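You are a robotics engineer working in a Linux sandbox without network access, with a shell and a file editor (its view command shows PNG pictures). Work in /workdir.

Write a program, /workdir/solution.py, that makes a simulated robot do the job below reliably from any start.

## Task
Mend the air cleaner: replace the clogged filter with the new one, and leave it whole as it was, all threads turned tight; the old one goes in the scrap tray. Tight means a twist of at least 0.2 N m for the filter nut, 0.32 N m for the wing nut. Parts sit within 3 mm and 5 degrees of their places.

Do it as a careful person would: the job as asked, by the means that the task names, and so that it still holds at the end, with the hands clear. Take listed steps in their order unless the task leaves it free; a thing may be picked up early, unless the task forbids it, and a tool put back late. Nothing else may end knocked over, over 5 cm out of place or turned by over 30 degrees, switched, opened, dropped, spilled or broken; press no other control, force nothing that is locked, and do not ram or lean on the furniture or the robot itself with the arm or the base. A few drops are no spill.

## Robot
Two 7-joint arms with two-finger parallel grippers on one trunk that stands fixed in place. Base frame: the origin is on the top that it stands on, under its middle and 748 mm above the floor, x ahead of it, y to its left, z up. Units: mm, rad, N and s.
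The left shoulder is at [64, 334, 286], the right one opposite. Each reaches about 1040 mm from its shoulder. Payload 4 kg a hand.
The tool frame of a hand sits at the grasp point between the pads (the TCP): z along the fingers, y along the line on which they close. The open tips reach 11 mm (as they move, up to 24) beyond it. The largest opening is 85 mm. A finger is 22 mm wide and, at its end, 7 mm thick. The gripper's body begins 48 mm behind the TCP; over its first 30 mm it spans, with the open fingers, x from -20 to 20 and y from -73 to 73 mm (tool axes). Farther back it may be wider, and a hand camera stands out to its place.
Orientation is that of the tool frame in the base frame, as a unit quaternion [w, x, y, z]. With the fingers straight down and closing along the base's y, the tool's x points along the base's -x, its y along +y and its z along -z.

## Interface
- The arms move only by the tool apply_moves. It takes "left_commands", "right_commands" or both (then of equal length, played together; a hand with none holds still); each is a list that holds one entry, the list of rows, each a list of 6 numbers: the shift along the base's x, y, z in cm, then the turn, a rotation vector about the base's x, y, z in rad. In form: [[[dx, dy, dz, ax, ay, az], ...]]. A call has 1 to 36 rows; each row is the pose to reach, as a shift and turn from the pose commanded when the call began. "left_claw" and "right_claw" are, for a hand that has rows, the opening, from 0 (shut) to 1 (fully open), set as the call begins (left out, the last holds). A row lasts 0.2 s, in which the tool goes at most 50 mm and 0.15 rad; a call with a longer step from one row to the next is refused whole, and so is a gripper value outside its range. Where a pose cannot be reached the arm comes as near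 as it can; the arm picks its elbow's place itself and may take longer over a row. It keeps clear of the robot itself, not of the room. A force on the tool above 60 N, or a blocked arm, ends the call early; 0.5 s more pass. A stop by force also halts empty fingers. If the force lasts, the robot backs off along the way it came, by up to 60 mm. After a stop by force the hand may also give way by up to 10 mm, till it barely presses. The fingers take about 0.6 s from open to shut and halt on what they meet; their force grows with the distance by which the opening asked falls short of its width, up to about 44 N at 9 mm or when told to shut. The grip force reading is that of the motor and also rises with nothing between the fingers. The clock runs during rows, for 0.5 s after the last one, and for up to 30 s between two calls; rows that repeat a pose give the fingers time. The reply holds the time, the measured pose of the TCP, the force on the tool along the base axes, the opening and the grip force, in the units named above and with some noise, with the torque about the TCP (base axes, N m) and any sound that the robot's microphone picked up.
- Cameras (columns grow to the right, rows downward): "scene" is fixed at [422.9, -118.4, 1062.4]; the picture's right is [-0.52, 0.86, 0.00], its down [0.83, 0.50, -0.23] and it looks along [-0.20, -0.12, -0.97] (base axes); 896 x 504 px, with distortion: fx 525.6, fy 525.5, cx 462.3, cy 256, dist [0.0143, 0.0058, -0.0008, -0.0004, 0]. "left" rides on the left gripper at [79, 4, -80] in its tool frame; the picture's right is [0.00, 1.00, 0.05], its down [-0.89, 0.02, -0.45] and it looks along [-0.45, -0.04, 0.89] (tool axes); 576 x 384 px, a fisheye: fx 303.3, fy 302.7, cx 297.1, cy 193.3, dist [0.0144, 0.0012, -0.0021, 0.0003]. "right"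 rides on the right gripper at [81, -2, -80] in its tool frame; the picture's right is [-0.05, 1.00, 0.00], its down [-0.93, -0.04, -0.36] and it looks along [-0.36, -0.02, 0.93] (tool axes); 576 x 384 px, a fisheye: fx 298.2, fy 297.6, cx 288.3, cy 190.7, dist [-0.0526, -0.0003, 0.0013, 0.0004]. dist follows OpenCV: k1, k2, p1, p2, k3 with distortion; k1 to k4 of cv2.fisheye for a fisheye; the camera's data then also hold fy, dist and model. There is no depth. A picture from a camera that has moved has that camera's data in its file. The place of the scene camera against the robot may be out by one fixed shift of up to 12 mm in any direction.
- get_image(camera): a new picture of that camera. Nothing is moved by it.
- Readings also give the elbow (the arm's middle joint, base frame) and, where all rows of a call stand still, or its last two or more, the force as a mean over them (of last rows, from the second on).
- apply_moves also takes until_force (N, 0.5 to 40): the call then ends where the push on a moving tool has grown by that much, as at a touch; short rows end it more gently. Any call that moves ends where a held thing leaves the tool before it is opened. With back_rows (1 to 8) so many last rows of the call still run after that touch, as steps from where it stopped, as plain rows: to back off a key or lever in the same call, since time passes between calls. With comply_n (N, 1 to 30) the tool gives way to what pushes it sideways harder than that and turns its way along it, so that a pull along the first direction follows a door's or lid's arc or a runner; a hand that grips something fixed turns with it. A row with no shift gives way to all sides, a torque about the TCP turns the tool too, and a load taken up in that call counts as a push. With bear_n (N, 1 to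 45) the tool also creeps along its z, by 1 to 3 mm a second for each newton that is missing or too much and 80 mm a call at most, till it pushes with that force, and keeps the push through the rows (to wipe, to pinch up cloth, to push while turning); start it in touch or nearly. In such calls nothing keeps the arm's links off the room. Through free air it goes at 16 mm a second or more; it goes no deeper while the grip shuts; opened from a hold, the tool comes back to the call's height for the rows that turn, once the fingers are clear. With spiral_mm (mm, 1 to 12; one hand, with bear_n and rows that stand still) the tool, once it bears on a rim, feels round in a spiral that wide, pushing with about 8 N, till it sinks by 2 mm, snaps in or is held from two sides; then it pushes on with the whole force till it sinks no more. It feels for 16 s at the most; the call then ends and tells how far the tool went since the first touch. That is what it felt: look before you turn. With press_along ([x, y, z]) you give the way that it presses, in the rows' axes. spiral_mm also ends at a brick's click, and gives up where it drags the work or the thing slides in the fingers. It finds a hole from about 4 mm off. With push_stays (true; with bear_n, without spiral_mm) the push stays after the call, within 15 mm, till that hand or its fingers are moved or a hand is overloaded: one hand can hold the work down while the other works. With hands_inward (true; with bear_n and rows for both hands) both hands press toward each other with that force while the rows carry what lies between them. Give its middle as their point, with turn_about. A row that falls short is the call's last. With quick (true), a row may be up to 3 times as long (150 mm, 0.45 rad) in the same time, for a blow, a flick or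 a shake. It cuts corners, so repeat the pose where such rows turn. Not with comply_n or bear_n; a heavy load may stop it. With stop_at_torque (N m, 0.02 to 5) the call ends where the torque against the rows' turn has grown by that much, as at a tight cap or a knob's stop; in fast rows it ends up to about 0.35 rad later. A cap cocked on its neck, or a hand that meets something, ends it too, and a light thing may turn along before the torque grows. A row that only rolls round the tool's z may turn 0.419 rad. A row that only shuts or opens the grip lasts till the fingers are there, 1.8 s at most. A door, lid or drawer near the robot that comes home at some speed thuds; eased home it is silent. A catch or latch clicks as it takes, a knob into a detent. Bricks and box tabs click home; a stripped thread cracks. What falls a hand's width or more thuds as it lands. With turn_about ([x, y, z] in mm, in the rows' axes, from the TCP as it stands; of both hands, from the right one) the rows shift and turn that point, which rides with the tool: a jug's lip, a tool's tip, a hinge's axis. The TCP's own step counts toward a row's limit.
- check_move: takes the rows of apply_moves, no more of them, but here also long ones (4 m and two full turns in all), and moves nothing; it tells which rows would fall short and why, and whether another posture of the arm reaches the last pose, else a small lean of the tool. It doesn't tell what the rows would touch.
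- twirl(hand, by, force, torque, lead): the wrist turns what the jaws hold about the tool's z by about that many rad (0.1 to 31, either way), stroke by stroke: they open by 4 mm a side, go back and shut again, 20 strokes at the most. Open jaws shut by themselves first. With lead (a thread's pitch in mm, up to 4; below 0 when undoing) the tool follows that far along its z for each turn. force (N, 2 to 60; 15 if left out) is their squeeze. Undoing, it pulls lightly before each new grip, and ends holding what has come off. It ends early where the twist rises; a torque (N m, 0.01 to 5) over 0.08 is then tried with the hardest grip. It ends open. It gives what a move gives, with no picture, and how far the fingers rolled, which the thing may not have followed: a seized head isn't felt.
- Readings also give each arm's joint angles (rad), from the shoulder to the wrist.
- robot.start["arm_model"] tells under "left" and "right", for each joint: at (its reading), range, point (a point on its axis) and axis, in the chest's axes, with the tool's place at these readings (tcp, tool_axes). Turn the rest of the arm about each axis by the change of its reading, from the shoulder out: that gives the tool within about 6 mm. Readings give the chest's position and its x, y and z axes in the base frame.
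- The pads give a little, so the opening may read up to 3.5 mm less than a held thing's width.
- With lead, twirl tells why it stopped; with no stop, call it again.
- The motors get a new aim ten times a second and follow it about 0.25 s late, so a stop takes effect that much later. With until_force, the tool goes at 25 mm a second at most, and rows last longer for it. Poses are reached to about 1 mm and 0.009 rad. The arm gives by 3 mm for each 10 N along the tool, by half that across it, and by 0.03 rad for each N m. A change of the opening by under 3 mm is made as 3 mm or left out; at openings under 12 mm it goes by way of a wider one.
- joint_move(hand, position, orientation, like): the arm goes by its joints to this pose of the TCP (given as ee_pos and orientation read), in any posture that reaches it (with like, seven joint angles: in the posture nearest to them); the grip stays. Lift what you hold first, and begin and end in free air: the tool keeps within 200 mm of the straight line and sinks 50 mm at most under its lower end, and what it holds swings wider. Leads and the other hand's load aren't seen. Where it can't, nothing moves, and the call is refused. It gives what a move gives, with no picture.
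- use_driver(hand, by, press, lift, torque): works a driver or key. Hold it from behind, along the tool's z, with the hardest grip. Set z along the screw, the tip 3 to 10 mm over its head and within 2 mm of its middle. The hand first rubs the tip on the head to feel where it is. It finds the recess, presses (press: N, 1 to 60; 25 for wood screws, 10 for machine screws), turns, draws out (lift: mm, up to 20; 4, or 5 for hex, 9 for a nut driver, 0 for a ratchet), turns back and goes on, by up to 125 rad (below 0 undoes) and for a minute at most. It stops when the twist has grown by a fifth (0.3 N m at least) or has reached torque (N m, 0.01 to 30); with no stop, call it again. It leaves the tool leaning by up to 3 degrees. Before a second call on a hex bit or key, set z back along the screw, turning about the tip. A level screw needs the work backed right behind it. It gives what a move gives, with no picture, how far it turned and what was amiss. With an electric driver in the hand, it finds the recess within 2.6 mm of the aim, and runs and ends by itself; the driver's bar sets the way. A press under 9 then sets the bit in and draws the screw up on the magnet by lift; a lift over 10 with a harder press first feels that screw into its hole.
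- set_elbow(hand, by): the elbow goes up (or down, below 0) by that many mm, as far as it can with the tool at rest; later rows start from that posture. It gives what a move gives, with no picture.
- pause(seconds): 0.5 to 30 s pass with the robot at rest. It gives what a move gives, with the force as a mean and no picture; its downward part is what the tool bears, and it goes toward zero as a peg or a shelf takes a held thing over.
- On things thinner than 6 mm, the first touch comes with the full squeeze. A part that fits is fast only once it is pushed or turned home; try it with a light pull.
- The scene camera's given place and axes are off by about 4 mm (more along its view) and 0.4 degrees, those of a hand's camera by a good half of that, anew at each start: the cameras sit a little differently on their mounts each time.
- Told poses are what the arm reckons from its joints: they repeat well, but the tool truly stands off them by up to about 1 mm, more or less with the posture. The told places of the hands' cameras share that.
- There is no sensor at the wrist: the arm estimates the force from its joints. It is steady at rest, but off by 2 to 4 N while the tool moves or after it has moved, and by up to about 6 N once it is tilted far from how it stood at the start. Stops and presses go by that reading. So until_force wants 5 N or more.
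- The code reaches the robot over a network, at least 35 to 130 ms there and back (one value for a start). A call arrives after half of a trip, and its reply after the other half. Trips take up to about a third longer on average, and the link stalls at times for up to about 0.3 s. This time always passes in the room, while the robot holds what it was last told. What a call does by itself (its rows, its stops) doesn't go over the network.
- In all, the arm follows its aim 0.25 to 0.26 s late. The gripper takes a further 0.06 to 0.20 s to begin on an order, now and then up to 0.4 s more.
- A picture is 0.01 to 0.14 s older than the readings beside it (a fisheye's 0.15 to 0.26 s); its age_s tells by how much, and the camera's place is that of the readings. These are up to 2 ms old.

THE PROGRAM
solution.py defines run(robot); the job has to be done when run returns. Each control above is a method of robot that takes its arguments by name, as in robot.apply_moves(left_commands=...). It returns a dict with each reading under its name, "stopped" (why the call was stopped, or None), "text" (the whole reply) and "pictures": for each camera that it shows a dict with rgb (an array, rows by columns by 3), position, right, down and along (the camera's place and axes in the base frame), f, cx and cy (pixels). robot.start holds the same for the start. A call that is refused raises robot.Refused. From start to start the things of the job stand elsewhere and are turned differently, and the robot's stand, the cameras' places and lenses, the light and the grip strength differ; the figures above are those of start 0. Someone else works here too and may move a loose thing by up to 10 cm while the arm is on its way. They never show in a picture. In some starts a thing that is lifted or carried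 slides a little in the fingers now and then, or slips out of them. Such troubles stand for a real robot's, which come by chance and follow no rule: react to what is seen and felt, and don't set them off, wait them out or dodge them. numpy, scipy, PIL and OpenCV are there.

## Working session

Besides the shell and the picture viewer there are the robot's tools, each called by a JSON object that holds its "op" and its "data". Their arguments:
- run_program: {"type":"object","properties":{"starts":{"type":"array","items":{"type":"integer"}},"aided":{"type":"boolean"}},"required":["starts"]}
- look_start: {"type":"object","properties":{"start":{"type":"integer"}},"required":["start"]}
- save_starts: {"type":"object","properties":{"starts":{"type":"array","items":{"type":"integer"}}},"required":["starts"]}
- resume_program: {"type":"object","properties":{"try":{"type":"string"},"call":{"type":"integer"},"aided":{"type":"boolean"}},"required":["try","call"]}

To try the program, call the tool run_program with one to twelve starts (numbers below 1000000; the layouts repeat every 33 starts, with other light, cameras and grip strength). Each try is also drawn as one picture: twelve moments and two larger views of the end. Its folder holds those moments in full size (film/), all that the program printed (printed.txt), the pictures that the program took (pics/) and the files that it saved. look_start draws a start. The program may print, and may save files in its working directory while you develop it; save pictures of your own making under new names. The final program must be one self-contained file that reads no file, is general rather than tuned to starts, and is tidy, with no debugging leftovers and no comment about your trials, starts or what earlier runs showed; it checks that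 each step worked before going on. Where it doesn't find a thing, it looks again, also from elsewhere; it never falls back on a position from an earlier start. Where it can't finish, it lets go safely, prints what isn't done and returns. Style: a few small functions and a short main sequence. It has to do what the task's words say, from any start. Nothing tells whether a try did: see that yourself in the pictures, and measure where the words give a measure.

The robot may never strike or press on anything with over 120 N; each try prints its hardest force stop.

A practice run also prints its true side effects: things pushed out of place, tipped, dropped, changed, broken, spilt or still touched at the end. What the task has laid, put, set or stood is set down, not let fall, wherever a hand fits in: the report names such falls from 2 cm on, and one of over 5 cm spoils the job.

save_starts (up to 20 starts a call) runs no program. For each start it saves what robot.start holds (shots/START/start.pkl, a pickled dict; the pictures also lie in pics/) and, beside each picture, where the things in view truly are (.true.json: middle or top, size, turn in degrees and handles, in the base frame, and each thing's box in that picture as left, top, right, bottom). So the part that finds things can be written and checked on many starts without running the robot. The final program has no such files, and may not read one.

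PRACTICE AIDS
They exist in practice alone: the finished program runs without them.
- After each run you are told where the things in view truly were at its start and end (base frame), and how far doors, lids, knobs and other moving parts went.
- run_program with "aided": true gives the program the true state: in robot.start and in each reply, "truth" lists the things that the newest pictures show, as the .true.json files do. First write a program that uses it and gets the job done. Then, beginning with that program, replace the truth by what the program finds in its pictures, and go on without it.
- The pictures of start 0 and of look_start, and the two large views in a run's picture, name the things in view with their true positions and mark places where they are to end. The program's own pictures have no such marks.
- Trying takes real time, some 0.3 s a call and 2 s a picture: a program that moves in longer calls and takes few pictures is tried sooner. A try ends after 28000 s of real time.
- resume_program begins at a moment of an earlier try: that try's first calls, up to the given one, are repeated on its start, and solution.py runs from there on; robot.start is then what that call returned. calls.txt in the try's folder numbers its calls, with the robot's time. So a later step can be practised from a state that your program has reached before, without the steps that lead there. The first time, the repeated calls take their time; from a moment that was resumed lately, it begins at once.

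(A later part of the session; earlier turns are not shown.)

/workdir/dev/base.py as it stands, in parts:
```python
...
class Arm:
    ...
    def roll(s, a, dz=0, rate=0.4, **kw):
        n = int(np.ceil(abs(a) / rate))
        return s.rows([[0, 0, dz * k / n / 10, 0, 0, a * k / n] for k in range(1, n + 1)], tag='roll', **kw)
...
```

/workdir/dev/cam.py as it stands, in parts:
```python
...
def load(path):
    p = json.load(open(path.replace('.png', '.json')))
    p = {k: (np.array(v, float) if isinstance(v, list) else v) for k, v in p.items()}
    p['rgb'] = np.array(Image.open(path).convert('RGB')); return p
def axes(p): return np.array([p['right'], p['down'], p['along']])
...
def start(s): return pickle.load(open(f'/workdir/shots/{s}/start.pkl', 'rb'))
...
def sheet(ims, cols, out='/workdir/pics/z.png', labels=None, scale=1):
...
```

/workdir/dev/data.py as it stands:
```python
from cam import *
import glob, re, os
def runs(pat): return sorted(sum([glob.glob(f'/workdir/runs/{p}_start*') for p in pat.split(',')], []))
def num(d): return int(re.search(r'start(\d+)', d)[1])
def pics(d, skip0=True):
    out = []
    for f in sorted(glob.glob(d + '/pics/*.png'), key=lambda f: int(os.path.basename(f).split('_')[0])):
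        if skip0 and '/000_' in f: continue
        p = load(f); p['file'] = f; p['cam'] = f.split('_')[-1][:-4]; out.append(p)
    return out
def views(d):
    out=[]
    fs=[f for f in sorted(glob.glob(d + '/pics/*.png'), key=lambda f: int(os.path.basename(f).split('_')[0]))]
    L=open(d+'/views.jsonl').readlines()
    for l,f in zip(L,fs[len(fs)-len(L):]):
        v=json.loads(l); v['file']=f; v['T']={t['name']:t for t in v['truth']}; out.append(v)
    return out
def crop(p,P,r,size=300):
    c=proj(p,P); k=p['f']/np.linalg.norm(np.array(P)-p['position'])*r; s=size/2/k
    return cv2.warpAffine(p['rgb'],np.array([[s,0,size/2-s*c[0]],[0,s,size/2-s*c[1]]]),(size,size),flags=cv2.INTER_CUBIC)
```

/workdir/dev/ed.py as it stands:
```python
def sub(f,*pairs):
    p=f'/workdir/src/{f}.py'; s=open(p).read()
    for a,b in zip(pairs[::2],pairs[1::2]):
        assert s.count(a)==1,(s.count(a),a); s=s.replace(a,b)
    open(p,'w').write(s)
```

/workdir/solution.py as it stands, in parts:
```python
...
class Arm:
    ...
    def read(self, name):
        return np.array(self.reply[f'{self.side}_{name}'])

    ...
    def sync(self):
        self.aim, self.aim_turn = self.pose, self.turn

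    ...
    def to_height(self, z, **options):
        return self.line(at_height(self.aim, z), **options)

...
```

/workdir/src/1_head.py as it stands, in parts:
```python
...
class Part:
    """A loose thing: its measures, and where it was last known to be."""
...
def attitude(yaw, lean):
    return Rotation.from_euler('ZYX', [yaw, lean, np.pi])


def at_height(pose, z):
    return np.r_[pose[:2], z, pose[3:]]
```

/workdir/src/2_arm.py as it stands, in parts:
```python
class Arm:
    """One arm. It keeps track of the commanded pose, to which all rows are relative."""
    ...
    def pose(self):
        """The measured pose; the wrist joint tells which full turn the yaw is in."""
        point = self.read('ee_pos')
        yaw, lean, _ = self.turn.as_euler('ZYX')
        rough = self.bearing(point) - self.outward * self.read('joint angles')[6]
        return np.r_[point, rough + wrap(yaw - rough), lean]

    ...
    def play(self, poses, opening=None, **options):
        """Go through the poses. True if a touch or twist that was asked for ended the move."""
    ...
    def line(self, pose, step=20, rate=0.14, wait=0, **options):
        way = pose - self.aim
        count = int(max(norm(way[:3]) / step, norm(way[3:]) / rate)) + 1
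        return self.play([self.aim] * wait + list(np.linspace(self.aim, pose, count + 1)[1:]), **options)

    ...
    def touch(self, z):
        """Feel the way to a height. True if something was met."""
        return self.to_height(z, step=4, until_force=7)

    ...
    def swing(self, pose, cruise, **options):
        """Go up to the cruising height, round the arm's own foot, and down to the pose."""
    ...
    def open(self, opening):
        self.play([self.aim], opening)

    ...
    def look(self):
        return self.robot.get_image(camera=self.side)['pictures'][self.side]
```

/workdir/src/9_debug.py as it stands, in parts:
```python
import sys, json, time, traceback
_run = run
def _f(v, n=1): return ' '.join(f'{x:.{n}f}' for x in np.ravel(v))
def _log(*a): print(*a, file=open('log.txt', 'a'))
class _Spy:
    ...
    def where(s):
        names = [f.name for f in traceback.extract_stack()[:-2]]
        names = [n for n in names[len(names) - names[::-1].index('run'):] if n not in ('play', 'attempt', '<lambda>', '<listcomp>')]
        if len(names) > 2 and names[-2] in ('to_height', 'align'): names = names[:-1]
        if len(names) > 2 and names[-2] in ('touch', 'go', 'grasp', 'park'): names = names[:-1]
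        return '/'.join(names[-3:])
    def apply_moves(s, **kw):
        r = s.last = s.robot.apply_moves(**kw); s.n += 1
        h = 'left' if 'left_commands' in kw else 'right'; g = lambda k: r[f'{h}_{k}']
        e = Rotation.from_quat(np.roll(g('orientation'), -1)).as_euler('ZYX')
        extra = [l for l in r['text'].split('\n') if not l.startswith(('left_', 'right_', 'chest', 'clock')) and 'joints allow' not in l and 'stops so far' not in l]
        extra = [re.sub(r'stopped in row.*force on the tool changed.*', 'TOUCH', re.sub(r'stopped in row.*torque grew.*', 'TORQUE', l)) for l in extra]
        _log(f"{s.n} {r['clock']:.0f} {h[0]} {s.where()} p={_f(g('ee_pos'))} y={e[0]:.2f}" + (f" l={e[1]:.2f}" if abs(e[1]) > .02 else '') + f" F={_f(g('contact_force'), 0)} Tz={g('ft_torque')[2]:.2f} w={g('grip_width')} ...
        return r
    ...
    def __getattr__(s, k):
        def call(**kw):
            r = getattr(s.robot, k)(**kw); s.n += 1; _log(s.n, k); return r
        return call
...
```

View /workdir/pics/z.png

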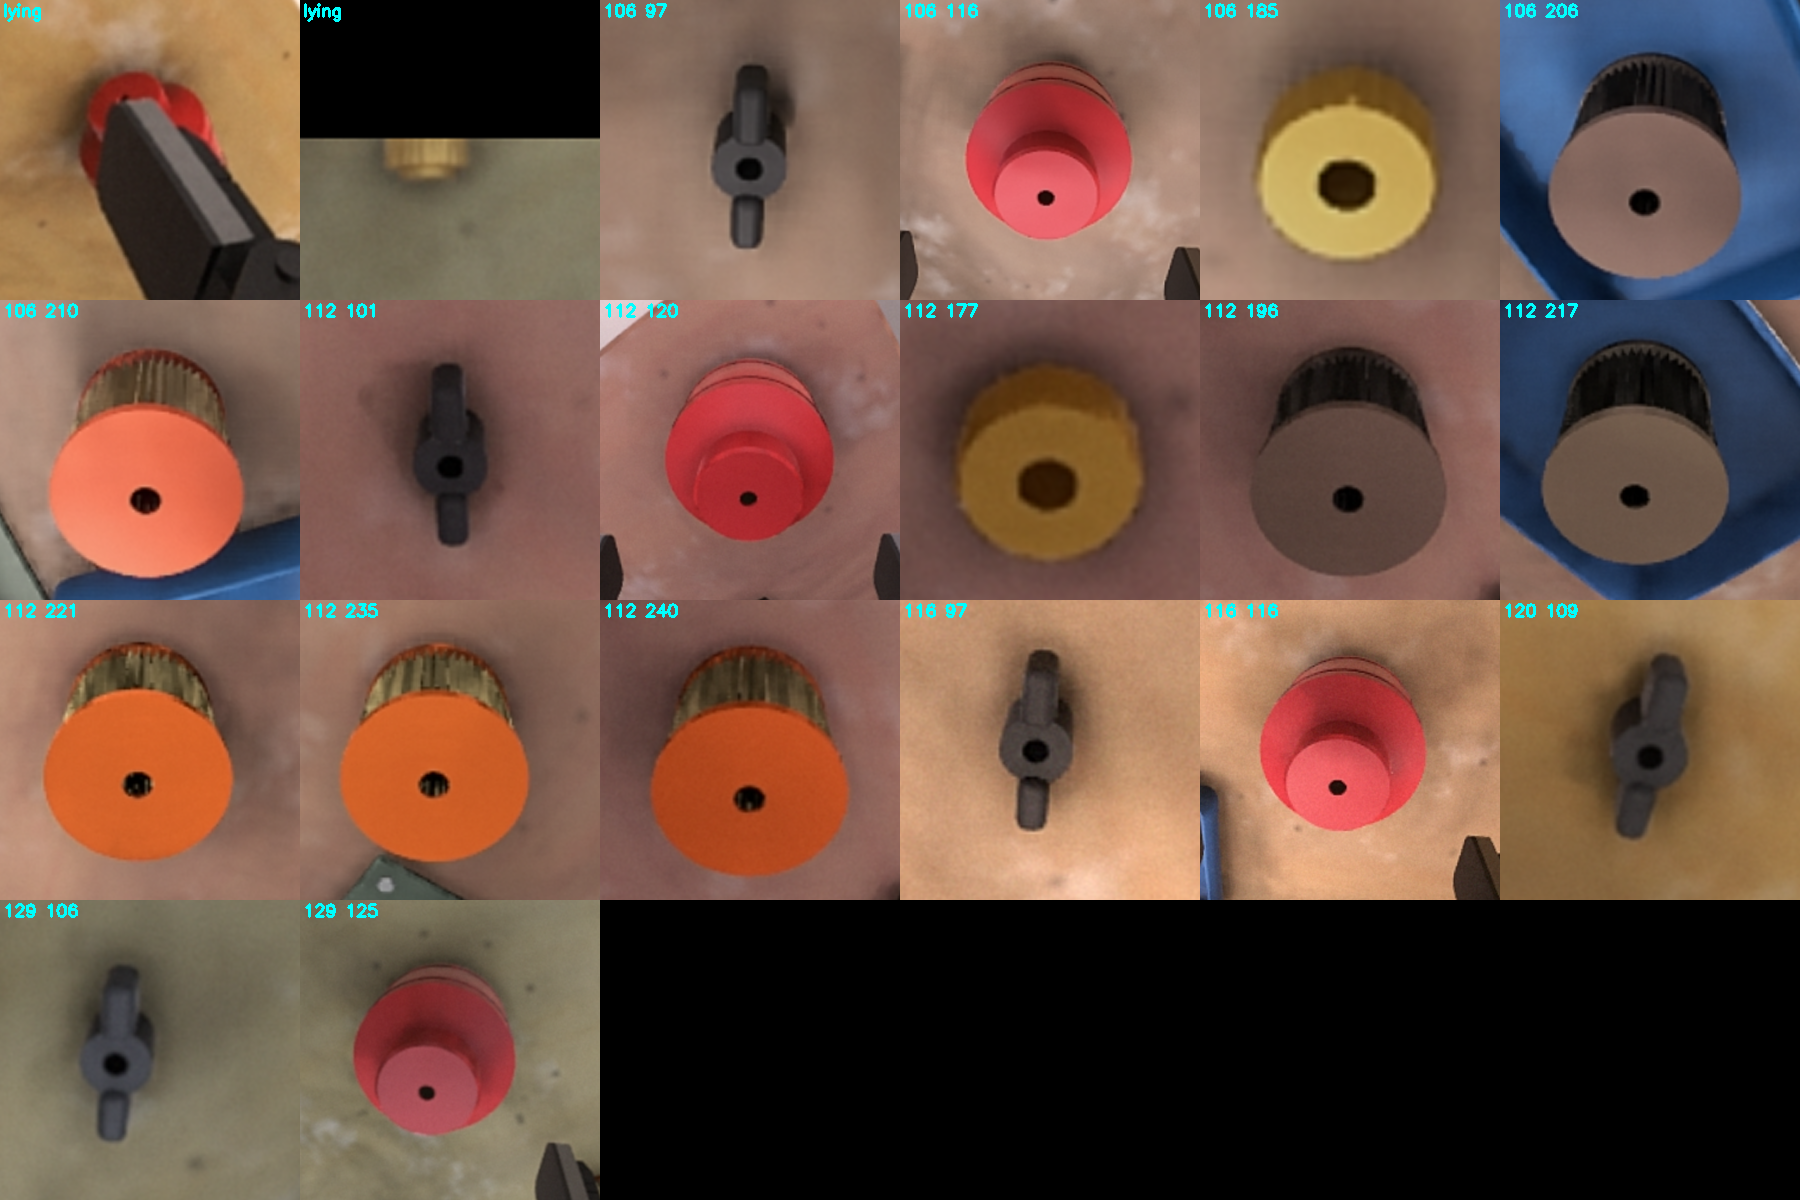

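```bash
cd /workdir; cat src/1_head.py src/2_arm.py > solution.py; cat >> solution.py <<'E'
def run(robot):
    a = Arm(robot, 'right'); B = -6
    def tcp(H, yaw, lean):
        z = attitude(yaw, lean).apply([0, 0, 1]); low = B + 24 * np.cos(lean) + 11 * abs(np.sin(lean)) + 2
        return np.r_[H - z * max(10, (low - H[2]) / np.cos(lean)), yaw, lean]
    def move(H, yaw, H2, yaw2, w):
        p = tcp(np.array(H, float), yaw, 0.5)
        a.swing(at_height(p, p[2] + 30), 200, opening=w); a.touch(p[2]); a.open(0); a.look()
        p = tcp(np.array(H2, float), yaw2, -1.07)
        a.swing(at_height(p, p[2] + 25), 220); a.touch(p[2] - 15); a.look(); a.open(w)
        a.line(np.r_[a.aim[:3] - attitude(*a.aim[3:]).apply([0, 0, 45]), a.aim[3:]], opening=85); a.play([a.aim]); a.look()
        for y in (yaw2, yaw2 - 1.4, yaw2 - 2.8):
            a.swing(np.array([*H2[:2], H2[2] + 80, y, 0]), H2[2] + 80); a.play([a.aim]); a.look()
    for name, H, yaw, H2, w in (('filter cover', [286, -270, B + 83], 0.27, [400, -370, B + 40], 75), ('new filter', [260, 57, B + 48], 1.1, [290, -420, B + 27], 85),
                       ('wing nut', [225, 314, B + 11], -0.23, [400, -520, B + 9], 70), ('filter nut', [165, 240, B + 8], 0.3, [310, -560, B + 13], 56)):
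        part = Part(name, 1, 1)
        try: move(H, yaw, H2, 1.2, w)
        except Trouble as e: print(name, e)
E
cat src/9_debug.py >> solution.py; echo "STUB=False" >> solution.py
```

```text
(no output)
```

{"op": "resume_program", "data": {"try": "013_start106", "call": 222, "aided": true}}

```text
start 106: the program ran to its end; ended at 482 s after 42 calls; force stops 0; side effects: none; picture: runs/016_start106/film.png
truly, at the start (base frame, mm): new filter middle [260.0, 57.0, 23.0], turned 34.0 degrees; filter cover middle [139.0, 106.0, 86.0], turned -95.0 degrees; wing nut middle [139.0, 106.0, 141.0], turned 8.0 degrees; cleaner scrap top [242.0, -79.0, -2.0], turned -95.0 degrees; leaflet middle [477.0, 154.0, 125.0], turned -97.0 degrees; scrap tray middle [242.0, -79.0, 12.0], turned -95.0 degrees
truly, at the end (base frame, mm): new filter middle [138.0, 106.0, 70.0], turned 47.0 degrees; filter cover middle [397.0, -323.0, 34.0], turned -20.0 degrees; filter nut middle [165.0, 240.0, 2.0], turned -110.0 degrees; wing nut middle [225.0, 314.0, 4.0], turned -103.0 degrees; clogged filter middle [242.0, -78.0, 27.0], turned -117.0 degrees; cleaner scrap top [242.0, -79.0, -2.0], turned -95.0 degrees; leaflet middle [477.0, 154.0, 125.0], turned -97.0 degrees; scrap tray middle [242.0, -79.0, 12.0], turned -95.0 degrees
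wing nut the right arm stopped: out of reach
filter nut the right arm stopped: out of reach
END cpu 1
```

```bash
cd /workdir; grep -v ' r  p=' runs/016_start106/log.txt | cut -c1-290; cd dev; python - <<'E'
from data import *
V=views(runs('016')[0])
sheet([v['file'] for v in V[:6]],3,labels=[v['n'] for v in V],scale=0.9)
E
```

```text
1 410 r move/swing p=290.4 -268.5 116.3 y=0.28 l=0.50 F=-1 2 0 Tz=0.21 w=75.2
2 412 r move/touch p=290.4 -268.8 85.8 y=0.28 l=0.50 F=-0 1 0 Tz=0.16 w=75.2
3 414 r move/open p=291.3 -268.0 90.2 y=0.27 l=0.50 F=1 3 9 Tz=0.15 w=44.1
4 PIC move/look filter cover c=286 -269 40 foot=-6.0 yaw=-156.0 tilt=0
5 421 r move/swing p=397.4 -378.1 63.8 y=1.21 l=-1.07 F=-3 -0 0 Tz=-0.45 w=44.1
6 424 r move/touch p=396.4 -377.4 39.2 y=1.21 l=-1.07 F=-1 1 1 Tz=-0.09 w=44.1 TOUCH
7 PIC move/look filter cover c=415 -330 34 foot=-11.0 yaw=-21.0 tilt=90
8 425 r move/open p=396.3 -378.4 39.1 y=1.21 l=-1.07 F=-2 1 -0 Tz=-0.03 w=75.6
9 426 r move/line p=382.7 -414.8 60.9 y=1.21 l=-1.07 F=-2 1 -1 Tz=-0.17 w=85.3
10 427 r move p=382.7 -414.3 60.5 y=1.21 l=-1.07 F=-2 1 -1 Tz=-0.14 w=85.3
11 PIC move/look filter cover c=397 -323 34 foot=-21.0 yaw=-20.0 tilt=90
12 430 r move/swing p=400.3 -369.5 114.0 y=1.21 F=1 -1 -1 Tz=0.04 w=85.3
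13 430 r move p=400.0 -369.6 113.7 y=1.21 F=1 -1 -1 Tz=0.04 w=85.3
14 PIC move/look filter cover c=397 -323 34 foot=-21.0 yaw=-20.0 tilt=90
15 434 r move/swing p=400.0 -369.4 113.5 y=-0.19 F=0 -1 -1 Tz=0.12 w=85.3
16 434 r move p=400.1 -369.4 113.7 y=-0.19 F=0 -1 -1 Tz=0.12 w=85.3
17 PIC move/look filter cover c=397 -323 34 foot=-21.0 yaw=-20.0 tilt=90
18 437 r move/swing p=399.4 -369.7 113.2 y=-1.60 F=0 -0 -0 Tz=-0.12 w=85.3
19 438 r move p=399.6 -369.7 113.4 y=-1.59 F=0 -0 0 Tz=-0.11 w=85.3
20 PIC move/look filter cover c=397 -323 34 foot=-21.0 yaw=-20.0 tilt=90
21 445 r move/swing p=262.2 61.8 80.4 y=1.10 l=0.50 F=-0 1 -1 Tz=0.24 w=85.3
22 447 r move/touch p=262.3 61.6 50.5 y=1.10 l=0.50 F=-1 2 2 Tz=0.19 w=85.3
23 448 r move/open p=262.3 61.7 50.6 y=1.10 l=0.50 F=-1 1 2 Tz=0.19 w=0.0
24 PIC move/look new filter c=138 106 70 foot=41.0 yaw=47.0 tilt=0
25 456 r move/swing p=287.0 -427.4 50.0 y=1.22 l=-1.07 F=-2 -1 0 Tz=-0.15 w=0.0
26 459 r move/touch p=287.2 -427.8 15.6 y=1.22 l=-1.07 F=-2 -0 2 Tz=-0.15 w=0.0 TOUCH
27 PIC move/look new filter c=138 106 70 foot=41.0 yaw=47.0 tilt=0
28 461 r move/open p=286.3 -428.0 15.4 y=1.21 l=-1.07 F=-1 0 1 Tz=-0.09 w=85.3
29 462 r move/line p=271.8 -464.6 37.6 y=1.22 l=-1.07 F=-2 2 -0 Tz=-0.17 w=85.3
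30 462 r move p=272.0 -464.1 37.3 y=1.21 l=-1.07 F=-2 2 -0 Tz=-0.20 w=85.3
31 PIC move/look new filter c=138 106 70 foot=41.0 yaw=47.0 tilt=0
32 466 r move/swing p=289.8 -419.5 101.1 y=1.20 F=0 -1 -1 Tz=0.09 w=85.3
33 466 r move p=289.7 -419.5 100.9 y=1.20 F=0 -1 -1 Tz=0.08 w=85.3
34 PIC move/look new filter c=138 106 70 foot=41.0 yaw=47.0 tilt=0
35 470 r move/swing p=289.6 -420.1 100.9 y=-0.20 F=0 0 -1 Tz=0.13 w=85.3
36 470 r move p=289.6 -420.1 100.9 y=-0.20 F=0 0 -1 Tz=0.13 w=85.3
37 PIC move/look new filter c=138 106 70 foot=41.0 yaw=47.0 tilt=0
38 473 r move/swing p=289.9 -419.6 100.6 y=-1.60 F=0 -0 -0 Tz=-0.03 w=85.3
39 474 r move p=290.0 -419.7 100.6 y=-1.60 F=0 -0 -0 Tz=-0.05 w=85.3
40 PIC move/look new filter c=138 106 70 foot=41.0 yaw=47.0 tilt=0
41 481 r move/swing p=330.6 32.7 200.1 y=-0.68 l=0.34 F=-0 0 -1 Tz=0.08 w=70.3 right hand out of reach, approached as far as the arm can: row 28 (row 28: joint 1 at its end (1 is at the shoulder); short by 12.0 mm and 0.017 rad)
42 482 r move/swing p=330.6 32.6 199.9 y=-0.68 l=0.34 F=-1 0 -1 Tz=0.01 w=56.5 right hand out of reach, approached as far as the arm can: row 2 (row 2: joint 1 at its end (1 is at the shoulder); short by 27.0 mm and 0.105 rad)
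```

View /workdir/pics/z.png

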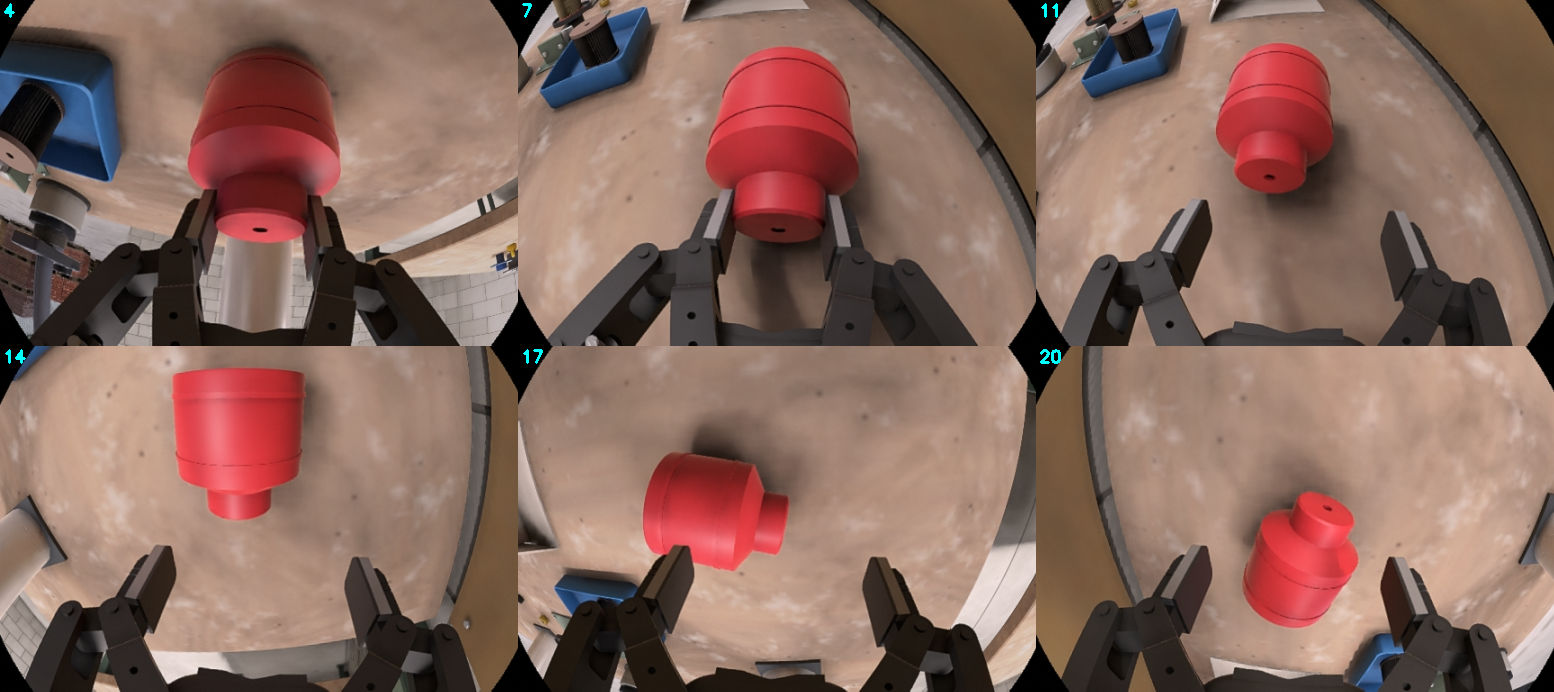

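```bash
cd /workdir; python - <<'E'
import sys; sys.path.insert(0,'dev')
from ed import sub
sub('9_debug',"""w={g('grip_width')}", *extra)""","""w={g('grip_width')}" + (f" q={_f(g('joint angles'))}" if s.where().endswith(('go', 'swing')) or extra[:1] not in ([], ['TOUCH'], ['TORQUE']) else ''), *extra)""",
"s.n += 1; _log(s.n, k); return r","s.n += 1; _log(s.n, k, kw, r.get('clock'), r.get(f\"{kw.get('hand')}_joint angles\"), r.get(f\"{kw.get('hand')}_ee_pos\"), r.get('stopped')); return r")
s=open('solution.py').read().split('import sys, json, time')[0]
s=s.replace("(('filter cover', [286, -270, B + 83], 0.27, [400, -370, B + 40], 75), ","(").replace("[290, -420, B + 27]","[400, -380, B + 27]").replace("[400, -520, B + 9]","[400, -480, B + 9]").replace("[310, -560, B + 13]","[400, -560, B + 13]")
s=s.replace("        except Trouble as e: print(name, e)\n","        except Trouble as e: print(name, e)\n        a.to_height(200); a.reply = robot.set_elbow(hand='right', by=300); a.sync()\n")
s=s.replace("(yaw2, yaw2 - 1.4, yaw2 - 2.8)","(yaw2, yaw2 - 1.3, yaw2 - 2.6)").replace("H2[2] + 80","H2[2] + 65")
open('solution.py','w').write(s+open('src/9_debug.py').read()+'STUB=False\n')
E
python -c "
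import sys; sys.path.insert(0,'dev')
from cam import *
print(start(7)['arm_model']['right']['range'])"
```

```text
[[-3.05433, 3.05433], [-2.19911, 2.19911], [-3.05433, 3.05433], [0.03491, 2.53073], [-3.05433, 3.05433], [-2.04204, 2.04204], [-3.05433, 3.05433]]
```

{"op": "resume_program", "data": {"try": "013_start106", "call": 185, "aided": true}}

```text
start 106: the program ran to its end; ended at 445 s after 49 calls; force stops 0; side effects: air cleaner leaflet is still touched; picture: runs/017_start106/film.png
truly, at the start (base frame, mm): new filter middle [260.0, 57.0, 23.0], turned 34.0 degrees; filter cover middle [139.0, 106.0, 86.0], turned -95.0 degrees; wing nut middle [139.0, 106.0, 141.0], turned 8.0 degrees; cleaner scrap top [242.0, -79.0, -2.0], turned -95.0 degrees; leaflet middle [477.0, 154.0, 125.0], turned -97.0 degrees; scrap tray middle [242.0, -79.0, 12.0], turned -95.0 degrees
truly, at the end (base frame, mm): new filter middle [405.0, -361.0, 21.0], turned -21.0 degrees; filter cover middle [286.0, -270.0, 40.0], turned -156.0 degrees; filter nut middle [165.0, 240.0, 2.0], turned -110.0 degrees; wing nut middle [395.0, -486.0, 3.0], turned -21.0 degrees; clogged filter middle [139.0, 106.0, 70.0], turned -95.0 degrees; cleaner scrap top [242.0, -79.0, -2.0], turned -95.0 degrees; leaflet middle [477.0, 154.0, 125.0], turned -97.0 degrees; scrap tray middle [242.0, -79.0, 12.0], turned -95.0 degrees
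filter nut the right arm stopped: out of reach
END cpu 1
```

```bash
cd /workdir; grep -v -E ' r move p=|PIC' runs/017_start106/log.txt | cut -c1-270; cd dev; python - <<'E'
from data import *
V=views(runs('017')[0])
sheet([crop(load(v['file']),v['T'][v['part']]['centre'],max(v['T'][v['part']]['size'])*0.85) for v in V[:12]],6,labels=[v['n'] for v in V])
E
```

```text
1 361 r move/swing p=261.8 61.2 81.1 y=1.10 l=0.50 F=-1 1 0 Tz=0.19 w=85.3 q=0.9 1.0 -0.4 1.3 0.2 1.5 -0.2
2 363 r move/touch p=261.7 61.8 50.6 y=1.10 l=0.50 F=-1 1 1 Tz=0.16 w=85.3
3 365 r move/open p=261.9 61.7 50.8 y=1.10 l=0.50 F=-1 1 1 Tz=0.15 w=53.5
5 372 r move/swing p=395.9 -387.5 50.6 y=1.21 l=-1.07 F=-2 0 0 Tz=-0.37 w=53.5 q=-1.4 1.2 -0.8 2.0 -0.3 0.7 2.3
6 375 r move/touch p=397.1 -388.4 26.0 y=1.20 l=-1.07 F=-3 0 2 Tz=-0.22 w=53.5 TOUCH
8 376 r move/open p=397.0 -387.7 26.2 y=1.20 l=-1.07 F=-3 0 0 Tz=-0.26 w=85.3
9 377 r move/line p=382.1 -424.6 48.0 y=1.20 l=-1.07 F=-0 0 -1 Tz=0.04 w=85.3
12 381 r move/swing p=400.1 -379.2 86.3 y=1.20 F=0 -1 -0 Tz=0.19 w=84.8 q=-0.3 0.5 -0.2 2.2 0.1 0.5 1.2
15 385 r move/swing p=400.0 -379.3 86.7 y=-0.09 F=1 -0 -1 Tz=0.18 w=85.3 q=0.0 0.4 0.2 2.2 -0.2 0.6 0.2
18 388 r move/swing p=399.3 -380.1 86.6 y=-1.40 F=-0 -0 -1 Tz=-0.08 w=85.3 q=0.3 0.5 0.6 2.2 -0.5 0.6 -0.8
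21 391 r to_height/line p=399.9 -379.6 200.1 y=-1.40 F=-0 0 -2 Tz=-0.08 w=84.8
22 set_elbow {'hand': 'right', 'by': 300} 392.0 [0.459, 0.251, 0.745, 2.011, -0.208, 0.955, -1.007] [399.9, -379.6, 200.1] None
23 400 r move/swing p=233.4 312.3 108.4 y=-0.23 l=0.50 F=-0 1 -0 Tz=0.18 w=69.9 q=1.1 1.1 0.1 0.7 -0.6 1.5 -1.2
24 401 r move/swing p=233.5 311.6 51.9 y=-0.23 l=0.50 F=-1 1 0 Tz=0.16 w=69.9 q=1.1 1.2 0.1 0.7 -0.6 1.4 -1.1
25 404 r move/touch p=233.9 311.5 21.7 y=-0.23 l=0.50 F=-0 1 1 Tz=0.15 w=69.9
26 406 r move/open p=233.9 311.6 22.1 y=-0.23 l=0.50 F=-0 1 1 Tz=0.15 w=42.4
28 414 r move/swing p=390.0 -388.3 219.7 y=0.93 l=-0.76 F=-1 0 -1 Tz=-0.07 w=42.4 q=1.3 -0.5 1.9 2.2 -0.4 0.7 1.9
29 418 r move/swing p=390.7 -503.6 42.1 y=1.21 l=-1.07 F=-2 1 1 Tz=-0.22 w=42.4 q=1.5 -1.3 2.3 1.7 0.0 1.0 2.2
30 421 r move/touch p=390.4 -503.9 14.7 y=1.20 l=-1.07 F=0 -1 1 Tz=-0.04 w=42.4 TOUCH
32 422 r move/open p=390.4 -503.8 14.7 y=1.20 l=-1.07 F=-0 -0 0 Tz=-0.05 w=69.9
33 423 r move/line p=376.4 -541.6 36.4 y=1.20 l=-1.07 F=-1 2 -2 Tz=-0.15 w=84.8
36 427 r move/swing p=399.9 -479.5 68.0 y=1.20 F=0 -1 -1 Tz=-0.03 w=84.8 q=2.4 -0.6 2.8 2.1 0.4 0.5 1.3
39 431 r move/swing p=400.5 -480.2 67.9 y=-0.10 F=0 0 -0 Tz=0.14 w=84.8 q=2.4 -0.6 2.7 2.1 0.4 0.6 -0.1
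42 434 r move/swing p=399.8 -479.8 68.0 y=-1.41 F=-0 -0 -1 Tz=0.10 w=84.8 q=2.3 -0.6 2.7 2.1 0.4 0.6 -1.3
45 437 r to_height/line p=400.1 -479.8 200.1 y=-1.40 F=0 0 -2 Tz=-0.16 w=84.8
46 set_elbow {'hand': 'right', 'by': 300} 438.1 [2.176, -0.316, 2.52, 1.927, 0.218, 0.967, -1.161] [400.1, -479.8, 199.9] None
47 443 r move/swing p=399.8 -7.7 199.8 y=-0.34 l=0.31 F=-1 0 -1 Tz=0.01 w=56.1 q=3.1 -1.1 1.6 1.5 0.8 1.5 -1.7 right hand out of reach, approached as far as the arm can: row 21 (row 21: joint 1 at its end (1 is at the shoulder); short by 20.0 mm and 0.052 rad)
48 444 r to_height/line p=400.1 -7.7 200.1 y=-0.34 l=0.31 F=-1 0 -1 Tz=0.02 w=56.1
49 set_elbow {'hand': 'right', 'by': 300} 445.0 [3.061, -1.063, 1.655, 1.463, 0.752, 1.513, -1.686] [400.1, -7.8, 200.2] None
```

View /workdir/pics/z.png

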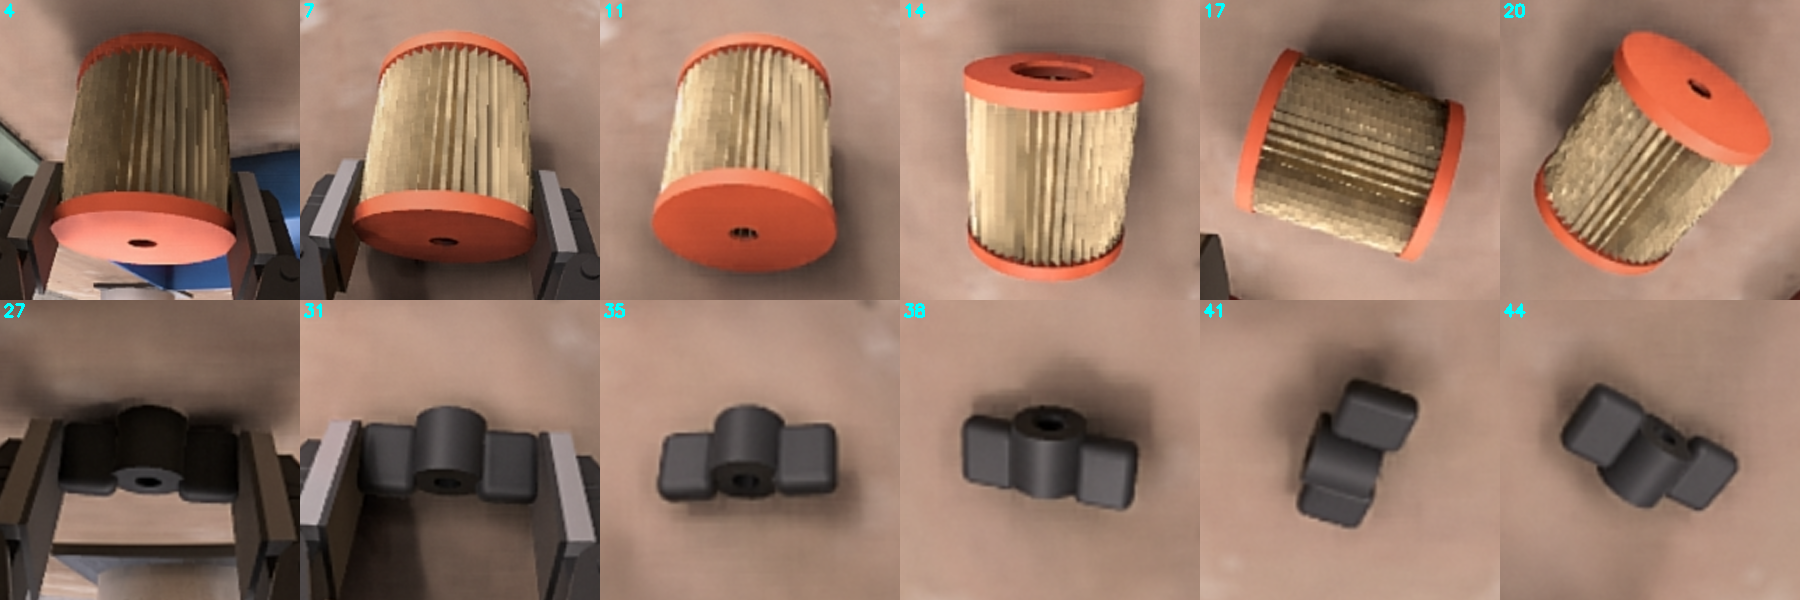

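```bash
cd /workdir/src; cat > 3_vision.py <<'E'
def mesh_edges(rings):
    """Short pieces of the edges of a stack of rings: middle, span and the normals of both faces."""
    after = np.roll(rings, -1, 1)
    normals = np.cross(after[:-1] - rings[1:], after[1:] - rings[:-1])
    normals /= norm(normals, axis=-1, keepdims=True)
    cap = np.broadcast_to([0, 0, 1], normals[:1].shape)
    pieces = []
    for edges, crease in (([rings, after, np.r_[-cap, normals], np.r_[normals, cap]], 1),
                          ([rings[:-1], rings[1:], normals, np.roll(normals, 1, 1)], 0)):
        for start, end, one, other in np.stack(edges, 2).reshape(-1, 4, 3):
            count = int(norm(end - start) / np.ptp(rings) * 5) + 1
            span = (end - start) / count
            pieces += [np.r_[start + span * (k + 0.5), span, one, other, crease] for k in range(count)]
    return pieces


def outline(profile, wings=None):
    """The edges of a turned part with these (radius, z) corners, about the middle of its height."""
    circle = heading(np.arange(32) * np.pi / 16)
    solids = [[np.c_[radius * circle, np.full(32, z)] for radius, z in profile]]
    if wings:
        half, inner, outer, *levels = wings
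        corners = np.array([(half, inner), (half, outer), (-half, outer), (-half, inner)])
        solids += [[np.c_[side * corners, np.full(4, z)] for z in levels] for side in (1, -1)]
    edges = np.float32([piece for solid in solids for piece in mesh_edges(np.array(solid))])
    edges[:, 2] -= edges[:, 2].max() / 2
    return edges[(edges[:, 12] > 0) | (norm(edges[:, 6:9] - edges[:, 9:12], axis=1) > 0.01)]


class View:
    """A picture of a hand camera."""

    def __init__(self, picture):
        self.picture = picture
        self.eye = np.float32(picture['position'])
        self.axes = np.float32([picture['right'], picture['down'], picture['along']])
        red, green, blue = cv2.split(np.log(cv2.GaussianBlur(np.float32(picture['rgb']), (0, 0), 1) + 8))
        self.tones = np.dstack([red - green, green - blue, red])  # redness, yellowness, lightness
        middle = self.plan(self.tones, 0)[BENCH_MIDDLE]
        self.bench_tone = np.median(np.r_[middle[middle[:, :2].sum(1) > 0.15], self.tones[100, ::20]], 0)
        self.fields = {}

    def project(self, points):
        x, y, z = np.moveaxis(np.float32(points - self.eye) @ self.axes.T, -1, 0)
        off_axis = np.hypot(x, y) + 1e-6
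        angle = np.arctan2(off_axis, z)
        bent = angle / off_axis * np.polyval(np.float32([*self.picture['dist'][::-1], 1]), angle ** 2)
        return np.stack([x * bent * self.picture['f'] + self.picture['cx'],
                         y * bent * self.picture['fy'] + self.picture['cy']], -1, dtype=np.float32)

    def plan(self, image, z):
        """The image laid onto BENCH_GRID at a height; zero where the camera does not see."""
        points = np.dstack([BENCH_GRID, np.full(BENCH_GRID.shape[:2], z)])
        return cv2.remap(np.float32(image), self.project(points), None, cv2.INTER_LINEAR)

    def coloured(self, part):
        """The pixels that could belong to the part."""
        return np.uint8(part.colour(*cv2.split(self.tones), self.bench_tone))

    def edges(self, part, blur):
        """Directions of the edges beside the part's colour, as vectors of twice their angle."""
        blur = max(1, round(blur * self.picture['f'] / max(self.eye[2] - part.pose[2], 100)))
        if (part, blur) not in self.fields:
            soft = cv2.GaussianBlur(np.log(np.float32(self.picture['rgb']) + 25), (0, 0), blur)
            down, right = np.gradient(soft, axis=(0, 1))
            doubled = ((right + 1j * down) ** 2).sum(-1)
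            doubled /= abs(doubled) + (0.05 / blur ** 0.7) ** 2
            doubled *= cv2.dilate(self.coloured(part), np.ones((2 * blur + 5,) * 2))
            self.fields[part, blur] = np.float32(np.dstack([doubled.real, doubled.imag]))
        return self.fields[part, blur]

    def match(self, part, poses, blur):
        """For each pose of the part, the share of its visible edges that the picture shows."""
        turns = np.float32(Rotation.from_euler('ZYZ', poses[:, 3:]).as_matrix())
        points, spans = part.edges[:, :3] * part.scale, part.edges[:, 3:6] * part.scale
        eyes = np.einsum('ni,nij->nj', self.eye - poses[:, :3], turns)
        one, other = (eyes @ normals.T > (points * normals).sum(1)
                      for normals in (part.edges[:, 6:9], part.edges[:, 9:12]))
        visible = (one != other) | (one & (part.edges[:, 12] > 0))
        used = visible.any(0)
        start, end = (self.project((points + spans * half)[used] @ turns.transpose(0, 2, 1) + poses[:, None, :3])
                      for half in (-0.05, 0.05))
        u, v = np.moveaxis(end - start, -1, 0)
        length = np.hypot(u, v) + 1e-6
        seen = cv2.remap(self.edges(part, blur), (start + end) / 2, None, cv2.INTER_LINEAR)
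        along = (seen[..., 0] * (v * v - u * u) - seen[..., 1] * 2 * u * v) / length
        return (along * visible[:, used]).sum(1) / (length * visible[:, used]).sum(1)

    def bare_bench(self):
        """The cells of BENCH_GRID that show the bench's own smooth colour."""
        tones = self.plan(self.tones, 0)
        alike = norm((tones - self.bench_tone) / [0.1, 0.16, 0.6], axis=-1) < 1
        smooth = norm(np.gradient(tones[..., 2] - tones[..., :2].sum(-1)), axis=0) < 0.12
        alike = ndimage.binary_opening(ndimage.median_filter(alike, 5) & smooth, iterations=2)
        patches = ndimage.label(alike)[0]
        alike &= np.bincount(patches[BENCH_MIDDLE], minlength=patches.max() + 1)[patches] > 200
        stains = ndimage.label(~alike)[0]
        return alike | (np.bincount(stains.ravel())[stains] < 70)


def scores(views, part, poses, blur):
    batches = np.array_split(poses, len(poses) // 400 + 1)
    return np.mean([np.concatenate([view.match(part, batch, blur) for batch in batches]) for view in views], 0)


def refine(views, part, poses, free):
    """Climb from each pose along the free coordinates; returns the best pose and its score."""
    moves = np.diag([1, 1, 1, *[1 / part.radius] * 3])[free]
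    moves = np.r_[np.zeros((1, 6)), moves, -moves]
    for step, blur in ((2, 1.5), (1, 1.0), (0.4, 0.5), (0.15, 0.5)):
        for _ in range(2 * len(free)):
            tried = poses[:, None] + step * moves
            merit = scores(views, part, tried.reshape(-1, 6), blur).reshape(len(poses), -1)
            poses = tried[np.arange(len(poses)), merit.argmax(1)]
    return poses[merit.max(1).argmax()], merit.max()
E
cd ../dev; cat > vt.py <<'E'
from data import *
import types,time
from numpy.linalg import norm
from scipy import ndimage
from scipy.spatial.transform import Rotation
CELL=5
BENCH_GRID = np.dstack(np.mgrid[-200:600:CELL, -850:850:CELL]).astype(float)
BENCH_MIDDLE = (abs(BENCH_GRID - [140, 0]) < [150, 500]).all(-1)
def heading(angle): return np.stack([np.cos(angle), np.sin(angle)], -1)
exec(open('/workdir/src/3_vision.py').read())
class P: pass
COL={'filter cover':lambda r,y,l,b:(r>0.5)&(y<r-0.1),'new filter':lambda r,y,l,b:(r>b[0]+0.13)&(y>0),'filter nut':lambda r,y,l,b:(y>b[1]+0.1)&(y>r-0.05),'wing nut':lambda r,y,l,b:l<b[2]-0.4,'clogged filter':lambda r,y,l,b:(l<b[2]+0.1)&(r<0.5)}
def mk(name,prof,wings=None):
    p=P(); p.edges=outline(prof,wings); p.colour=COL[name]; p.radius=22 if wings else max(r for r,z in prof); return p
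E
cat > t6.py <<'E'
from vt import *
from scipy.optimize import minimize
s=91/94
def shapes(name,x):
    if name=='filter cover': return mk(name,[(38,0),(x[0],0),(x[1],x[2]),(x[3],x[4]),(x[5],94),(x[6],94)])
    if name=='new filter': return mk(name,[(x[0],0),(x[1],0),(x[1],x[2]),(x[1],x[3]),(x[1],60),(x[4],60)])
    if name=='wing nut': return mk(name,[(x[0],0),(x[1],0),(x[1],x[2]),(x[3],x[2])],(x[4],x[5],x[6],x[7],20))
    return mk(name,[(4,0),(7.5,0),(7.5,x[0]),(x[1],x[0]),(x[1],16),(x[2],16)])
V16,V17,V13=views(runs('016')[0]),views(runs('017')[0]),views('/workdir/runs/013_start106')
for name,x,Vs in (('filter cover',[41,41,62,23,75,23,4],V16[:6]),('new filter',[11,28,5,55,4.2],V17[:6]),('wing nut',[4,9,16,3,3.3,9,22,4],V17[6:12]),('filter nut',[4,13.3,4.2],[v for v in V13 if v['part']=='filter nut'][:9])):
    x=np.array(x,float); Ws=[View(load(v['file'])) for v in Vs]; poses=[]
    for v in Vs:
        t=v['T'][name]; poses.append(np.array([[*t['centre'],np.radians(t['yaw']+d),np.radians(t['tilt']),r] for d in (-90,90) for r in (-.25,0,.25)]))
    for it in range(3):
        p=shapes(name,x); p.scale=s; out=[]
        for k,w in enumerate(Ws):
            p.pose=poses[k][0]; q,sc=refine([w],p,poses[k],[0,1,2,3,5] if name=='wing nut' else [0,1,2,3]); poses[k]=q[None]; out.append(round(float(sc),2))
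        def f(x):
            q=shapes(name,x); p.edges=q.edges; return np.mean([w.match(p,po,0.5)[0] for w,po in zip(Ws,poses)])
        for i in range(len(x)):
            c=[x+np.eye(len(x))[i]*d for d in (-1.5,-.8,-.3,0,.3,.8,1.5)]; x=max(c,key=f)
        print(name,out,x)
    print('  err',[np.round(po[0][:3]-v['T'][name]['centre'],1).tolist() for po,v in zip(poses,Vs)])
E
time python t6.py
```

```text
filter cover [0.57, 0.64, 0.63, 0.66, 0.65, 0.69] [41.3 41.  62.8 23.8 75.  22.2  4. ]
filter cover [0.66, 0.74, 0.7, 0.72, 0.69, 0.74] [41.3 41.  62.8 23.8 75.  22.2  4. ]
filter cover [0.66, 0.74, 0.7, 0.72, 0.69, 0.74] [41.3 41.  62.8 23.8 75.  22.2  4. ]
  err [[-0.4, -0.3, 1.9], [-1.3, -2.0, -1.1], [-1.1, -1.8, -1.0], [-0.4, -1.0, 2.4], [-1.2, 0.4, 0.6], [0.6, 0.5, 0.6]]
new filter [0.65, 0.64, 0.68, 0.63, 0.64, 0.65] [ 9.5 28.   5.  55.   4.5]
new filter [0.64, 0.62, 0.68, 0.63, 0.64, 0.66] [ 8.  28.   5.  55.3  4.8]
new filter [0.64, 0.64, 0.69, 0.64, 0.64, 0.66] [ 6.5 28.   5.  55.3  4.8]
  err [[-0.5, 0.6, 2.4], [-0.7, -2.0, 1.1], [-1.1, -2.5, 1.0], [-0.5, -0.8, 4.4], [-0.9, -0.1, 3.1], [0.4, 0.0, 3.1]]
wing nut [0.58, 0.66, 0.7, 0.64, 0.08, 0.61] [ 4.8  8.7 16.3  3.8  3.3  9.  22.   3.7]
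wing nut [0.59, 0.71, 0.73, 0.68, 0.08, 0.63] [ 5.1  8.7 16.6  3.5  3.3  9.  21.7  3.4]
wing nut [0.61, 0.74, 0.73, 0.69, 0.08, 0.63] [ 4.8  8.7 16.6  3.5  3.   9.  21.7  3.4]
  err [[-0.2, 0.2, 1.3], [-0.5, -1.0, -2.4], [-1.1, 0.0, -2.8], [-1.8, -1.8, -0.5], [3.8, 0.8, -6.0], [0.1, -0.4, 3.0]]
filter nut [0.65, 0.42, 0.49, 0.7, 0.76, 0.8, 0.78, 0.69, 0.53] [ 4.  13.   4.5]
filter nut [0.65, 0.44, 0.5, 0.71, 0.79, 0.81, 0.79, 0.69, 0.53] [ 3.2 13.   4.5]
filter nut [0.66, 0.46, 0.52, 0.71, 0.79, 0.82, 0.8, 0.71, 0.57] [ 2.9 13.   4.8]
  err [[-3.4, 1.0, -1.2], [1.1, -1.0, 1.6], [1.2, -0.4, 1.0], [-0.4, -2.4, -0.6], [-0.2, -0.9, 1.3], [-0.2, 0.2, -1.3], [-0.4, -2.2, -0.4], [-0.8, -2.8, 0.7], [1.6, -0.8, 1.6]]
real	0m11.881s
user	0m11.716s
sys	0m0.213s
```

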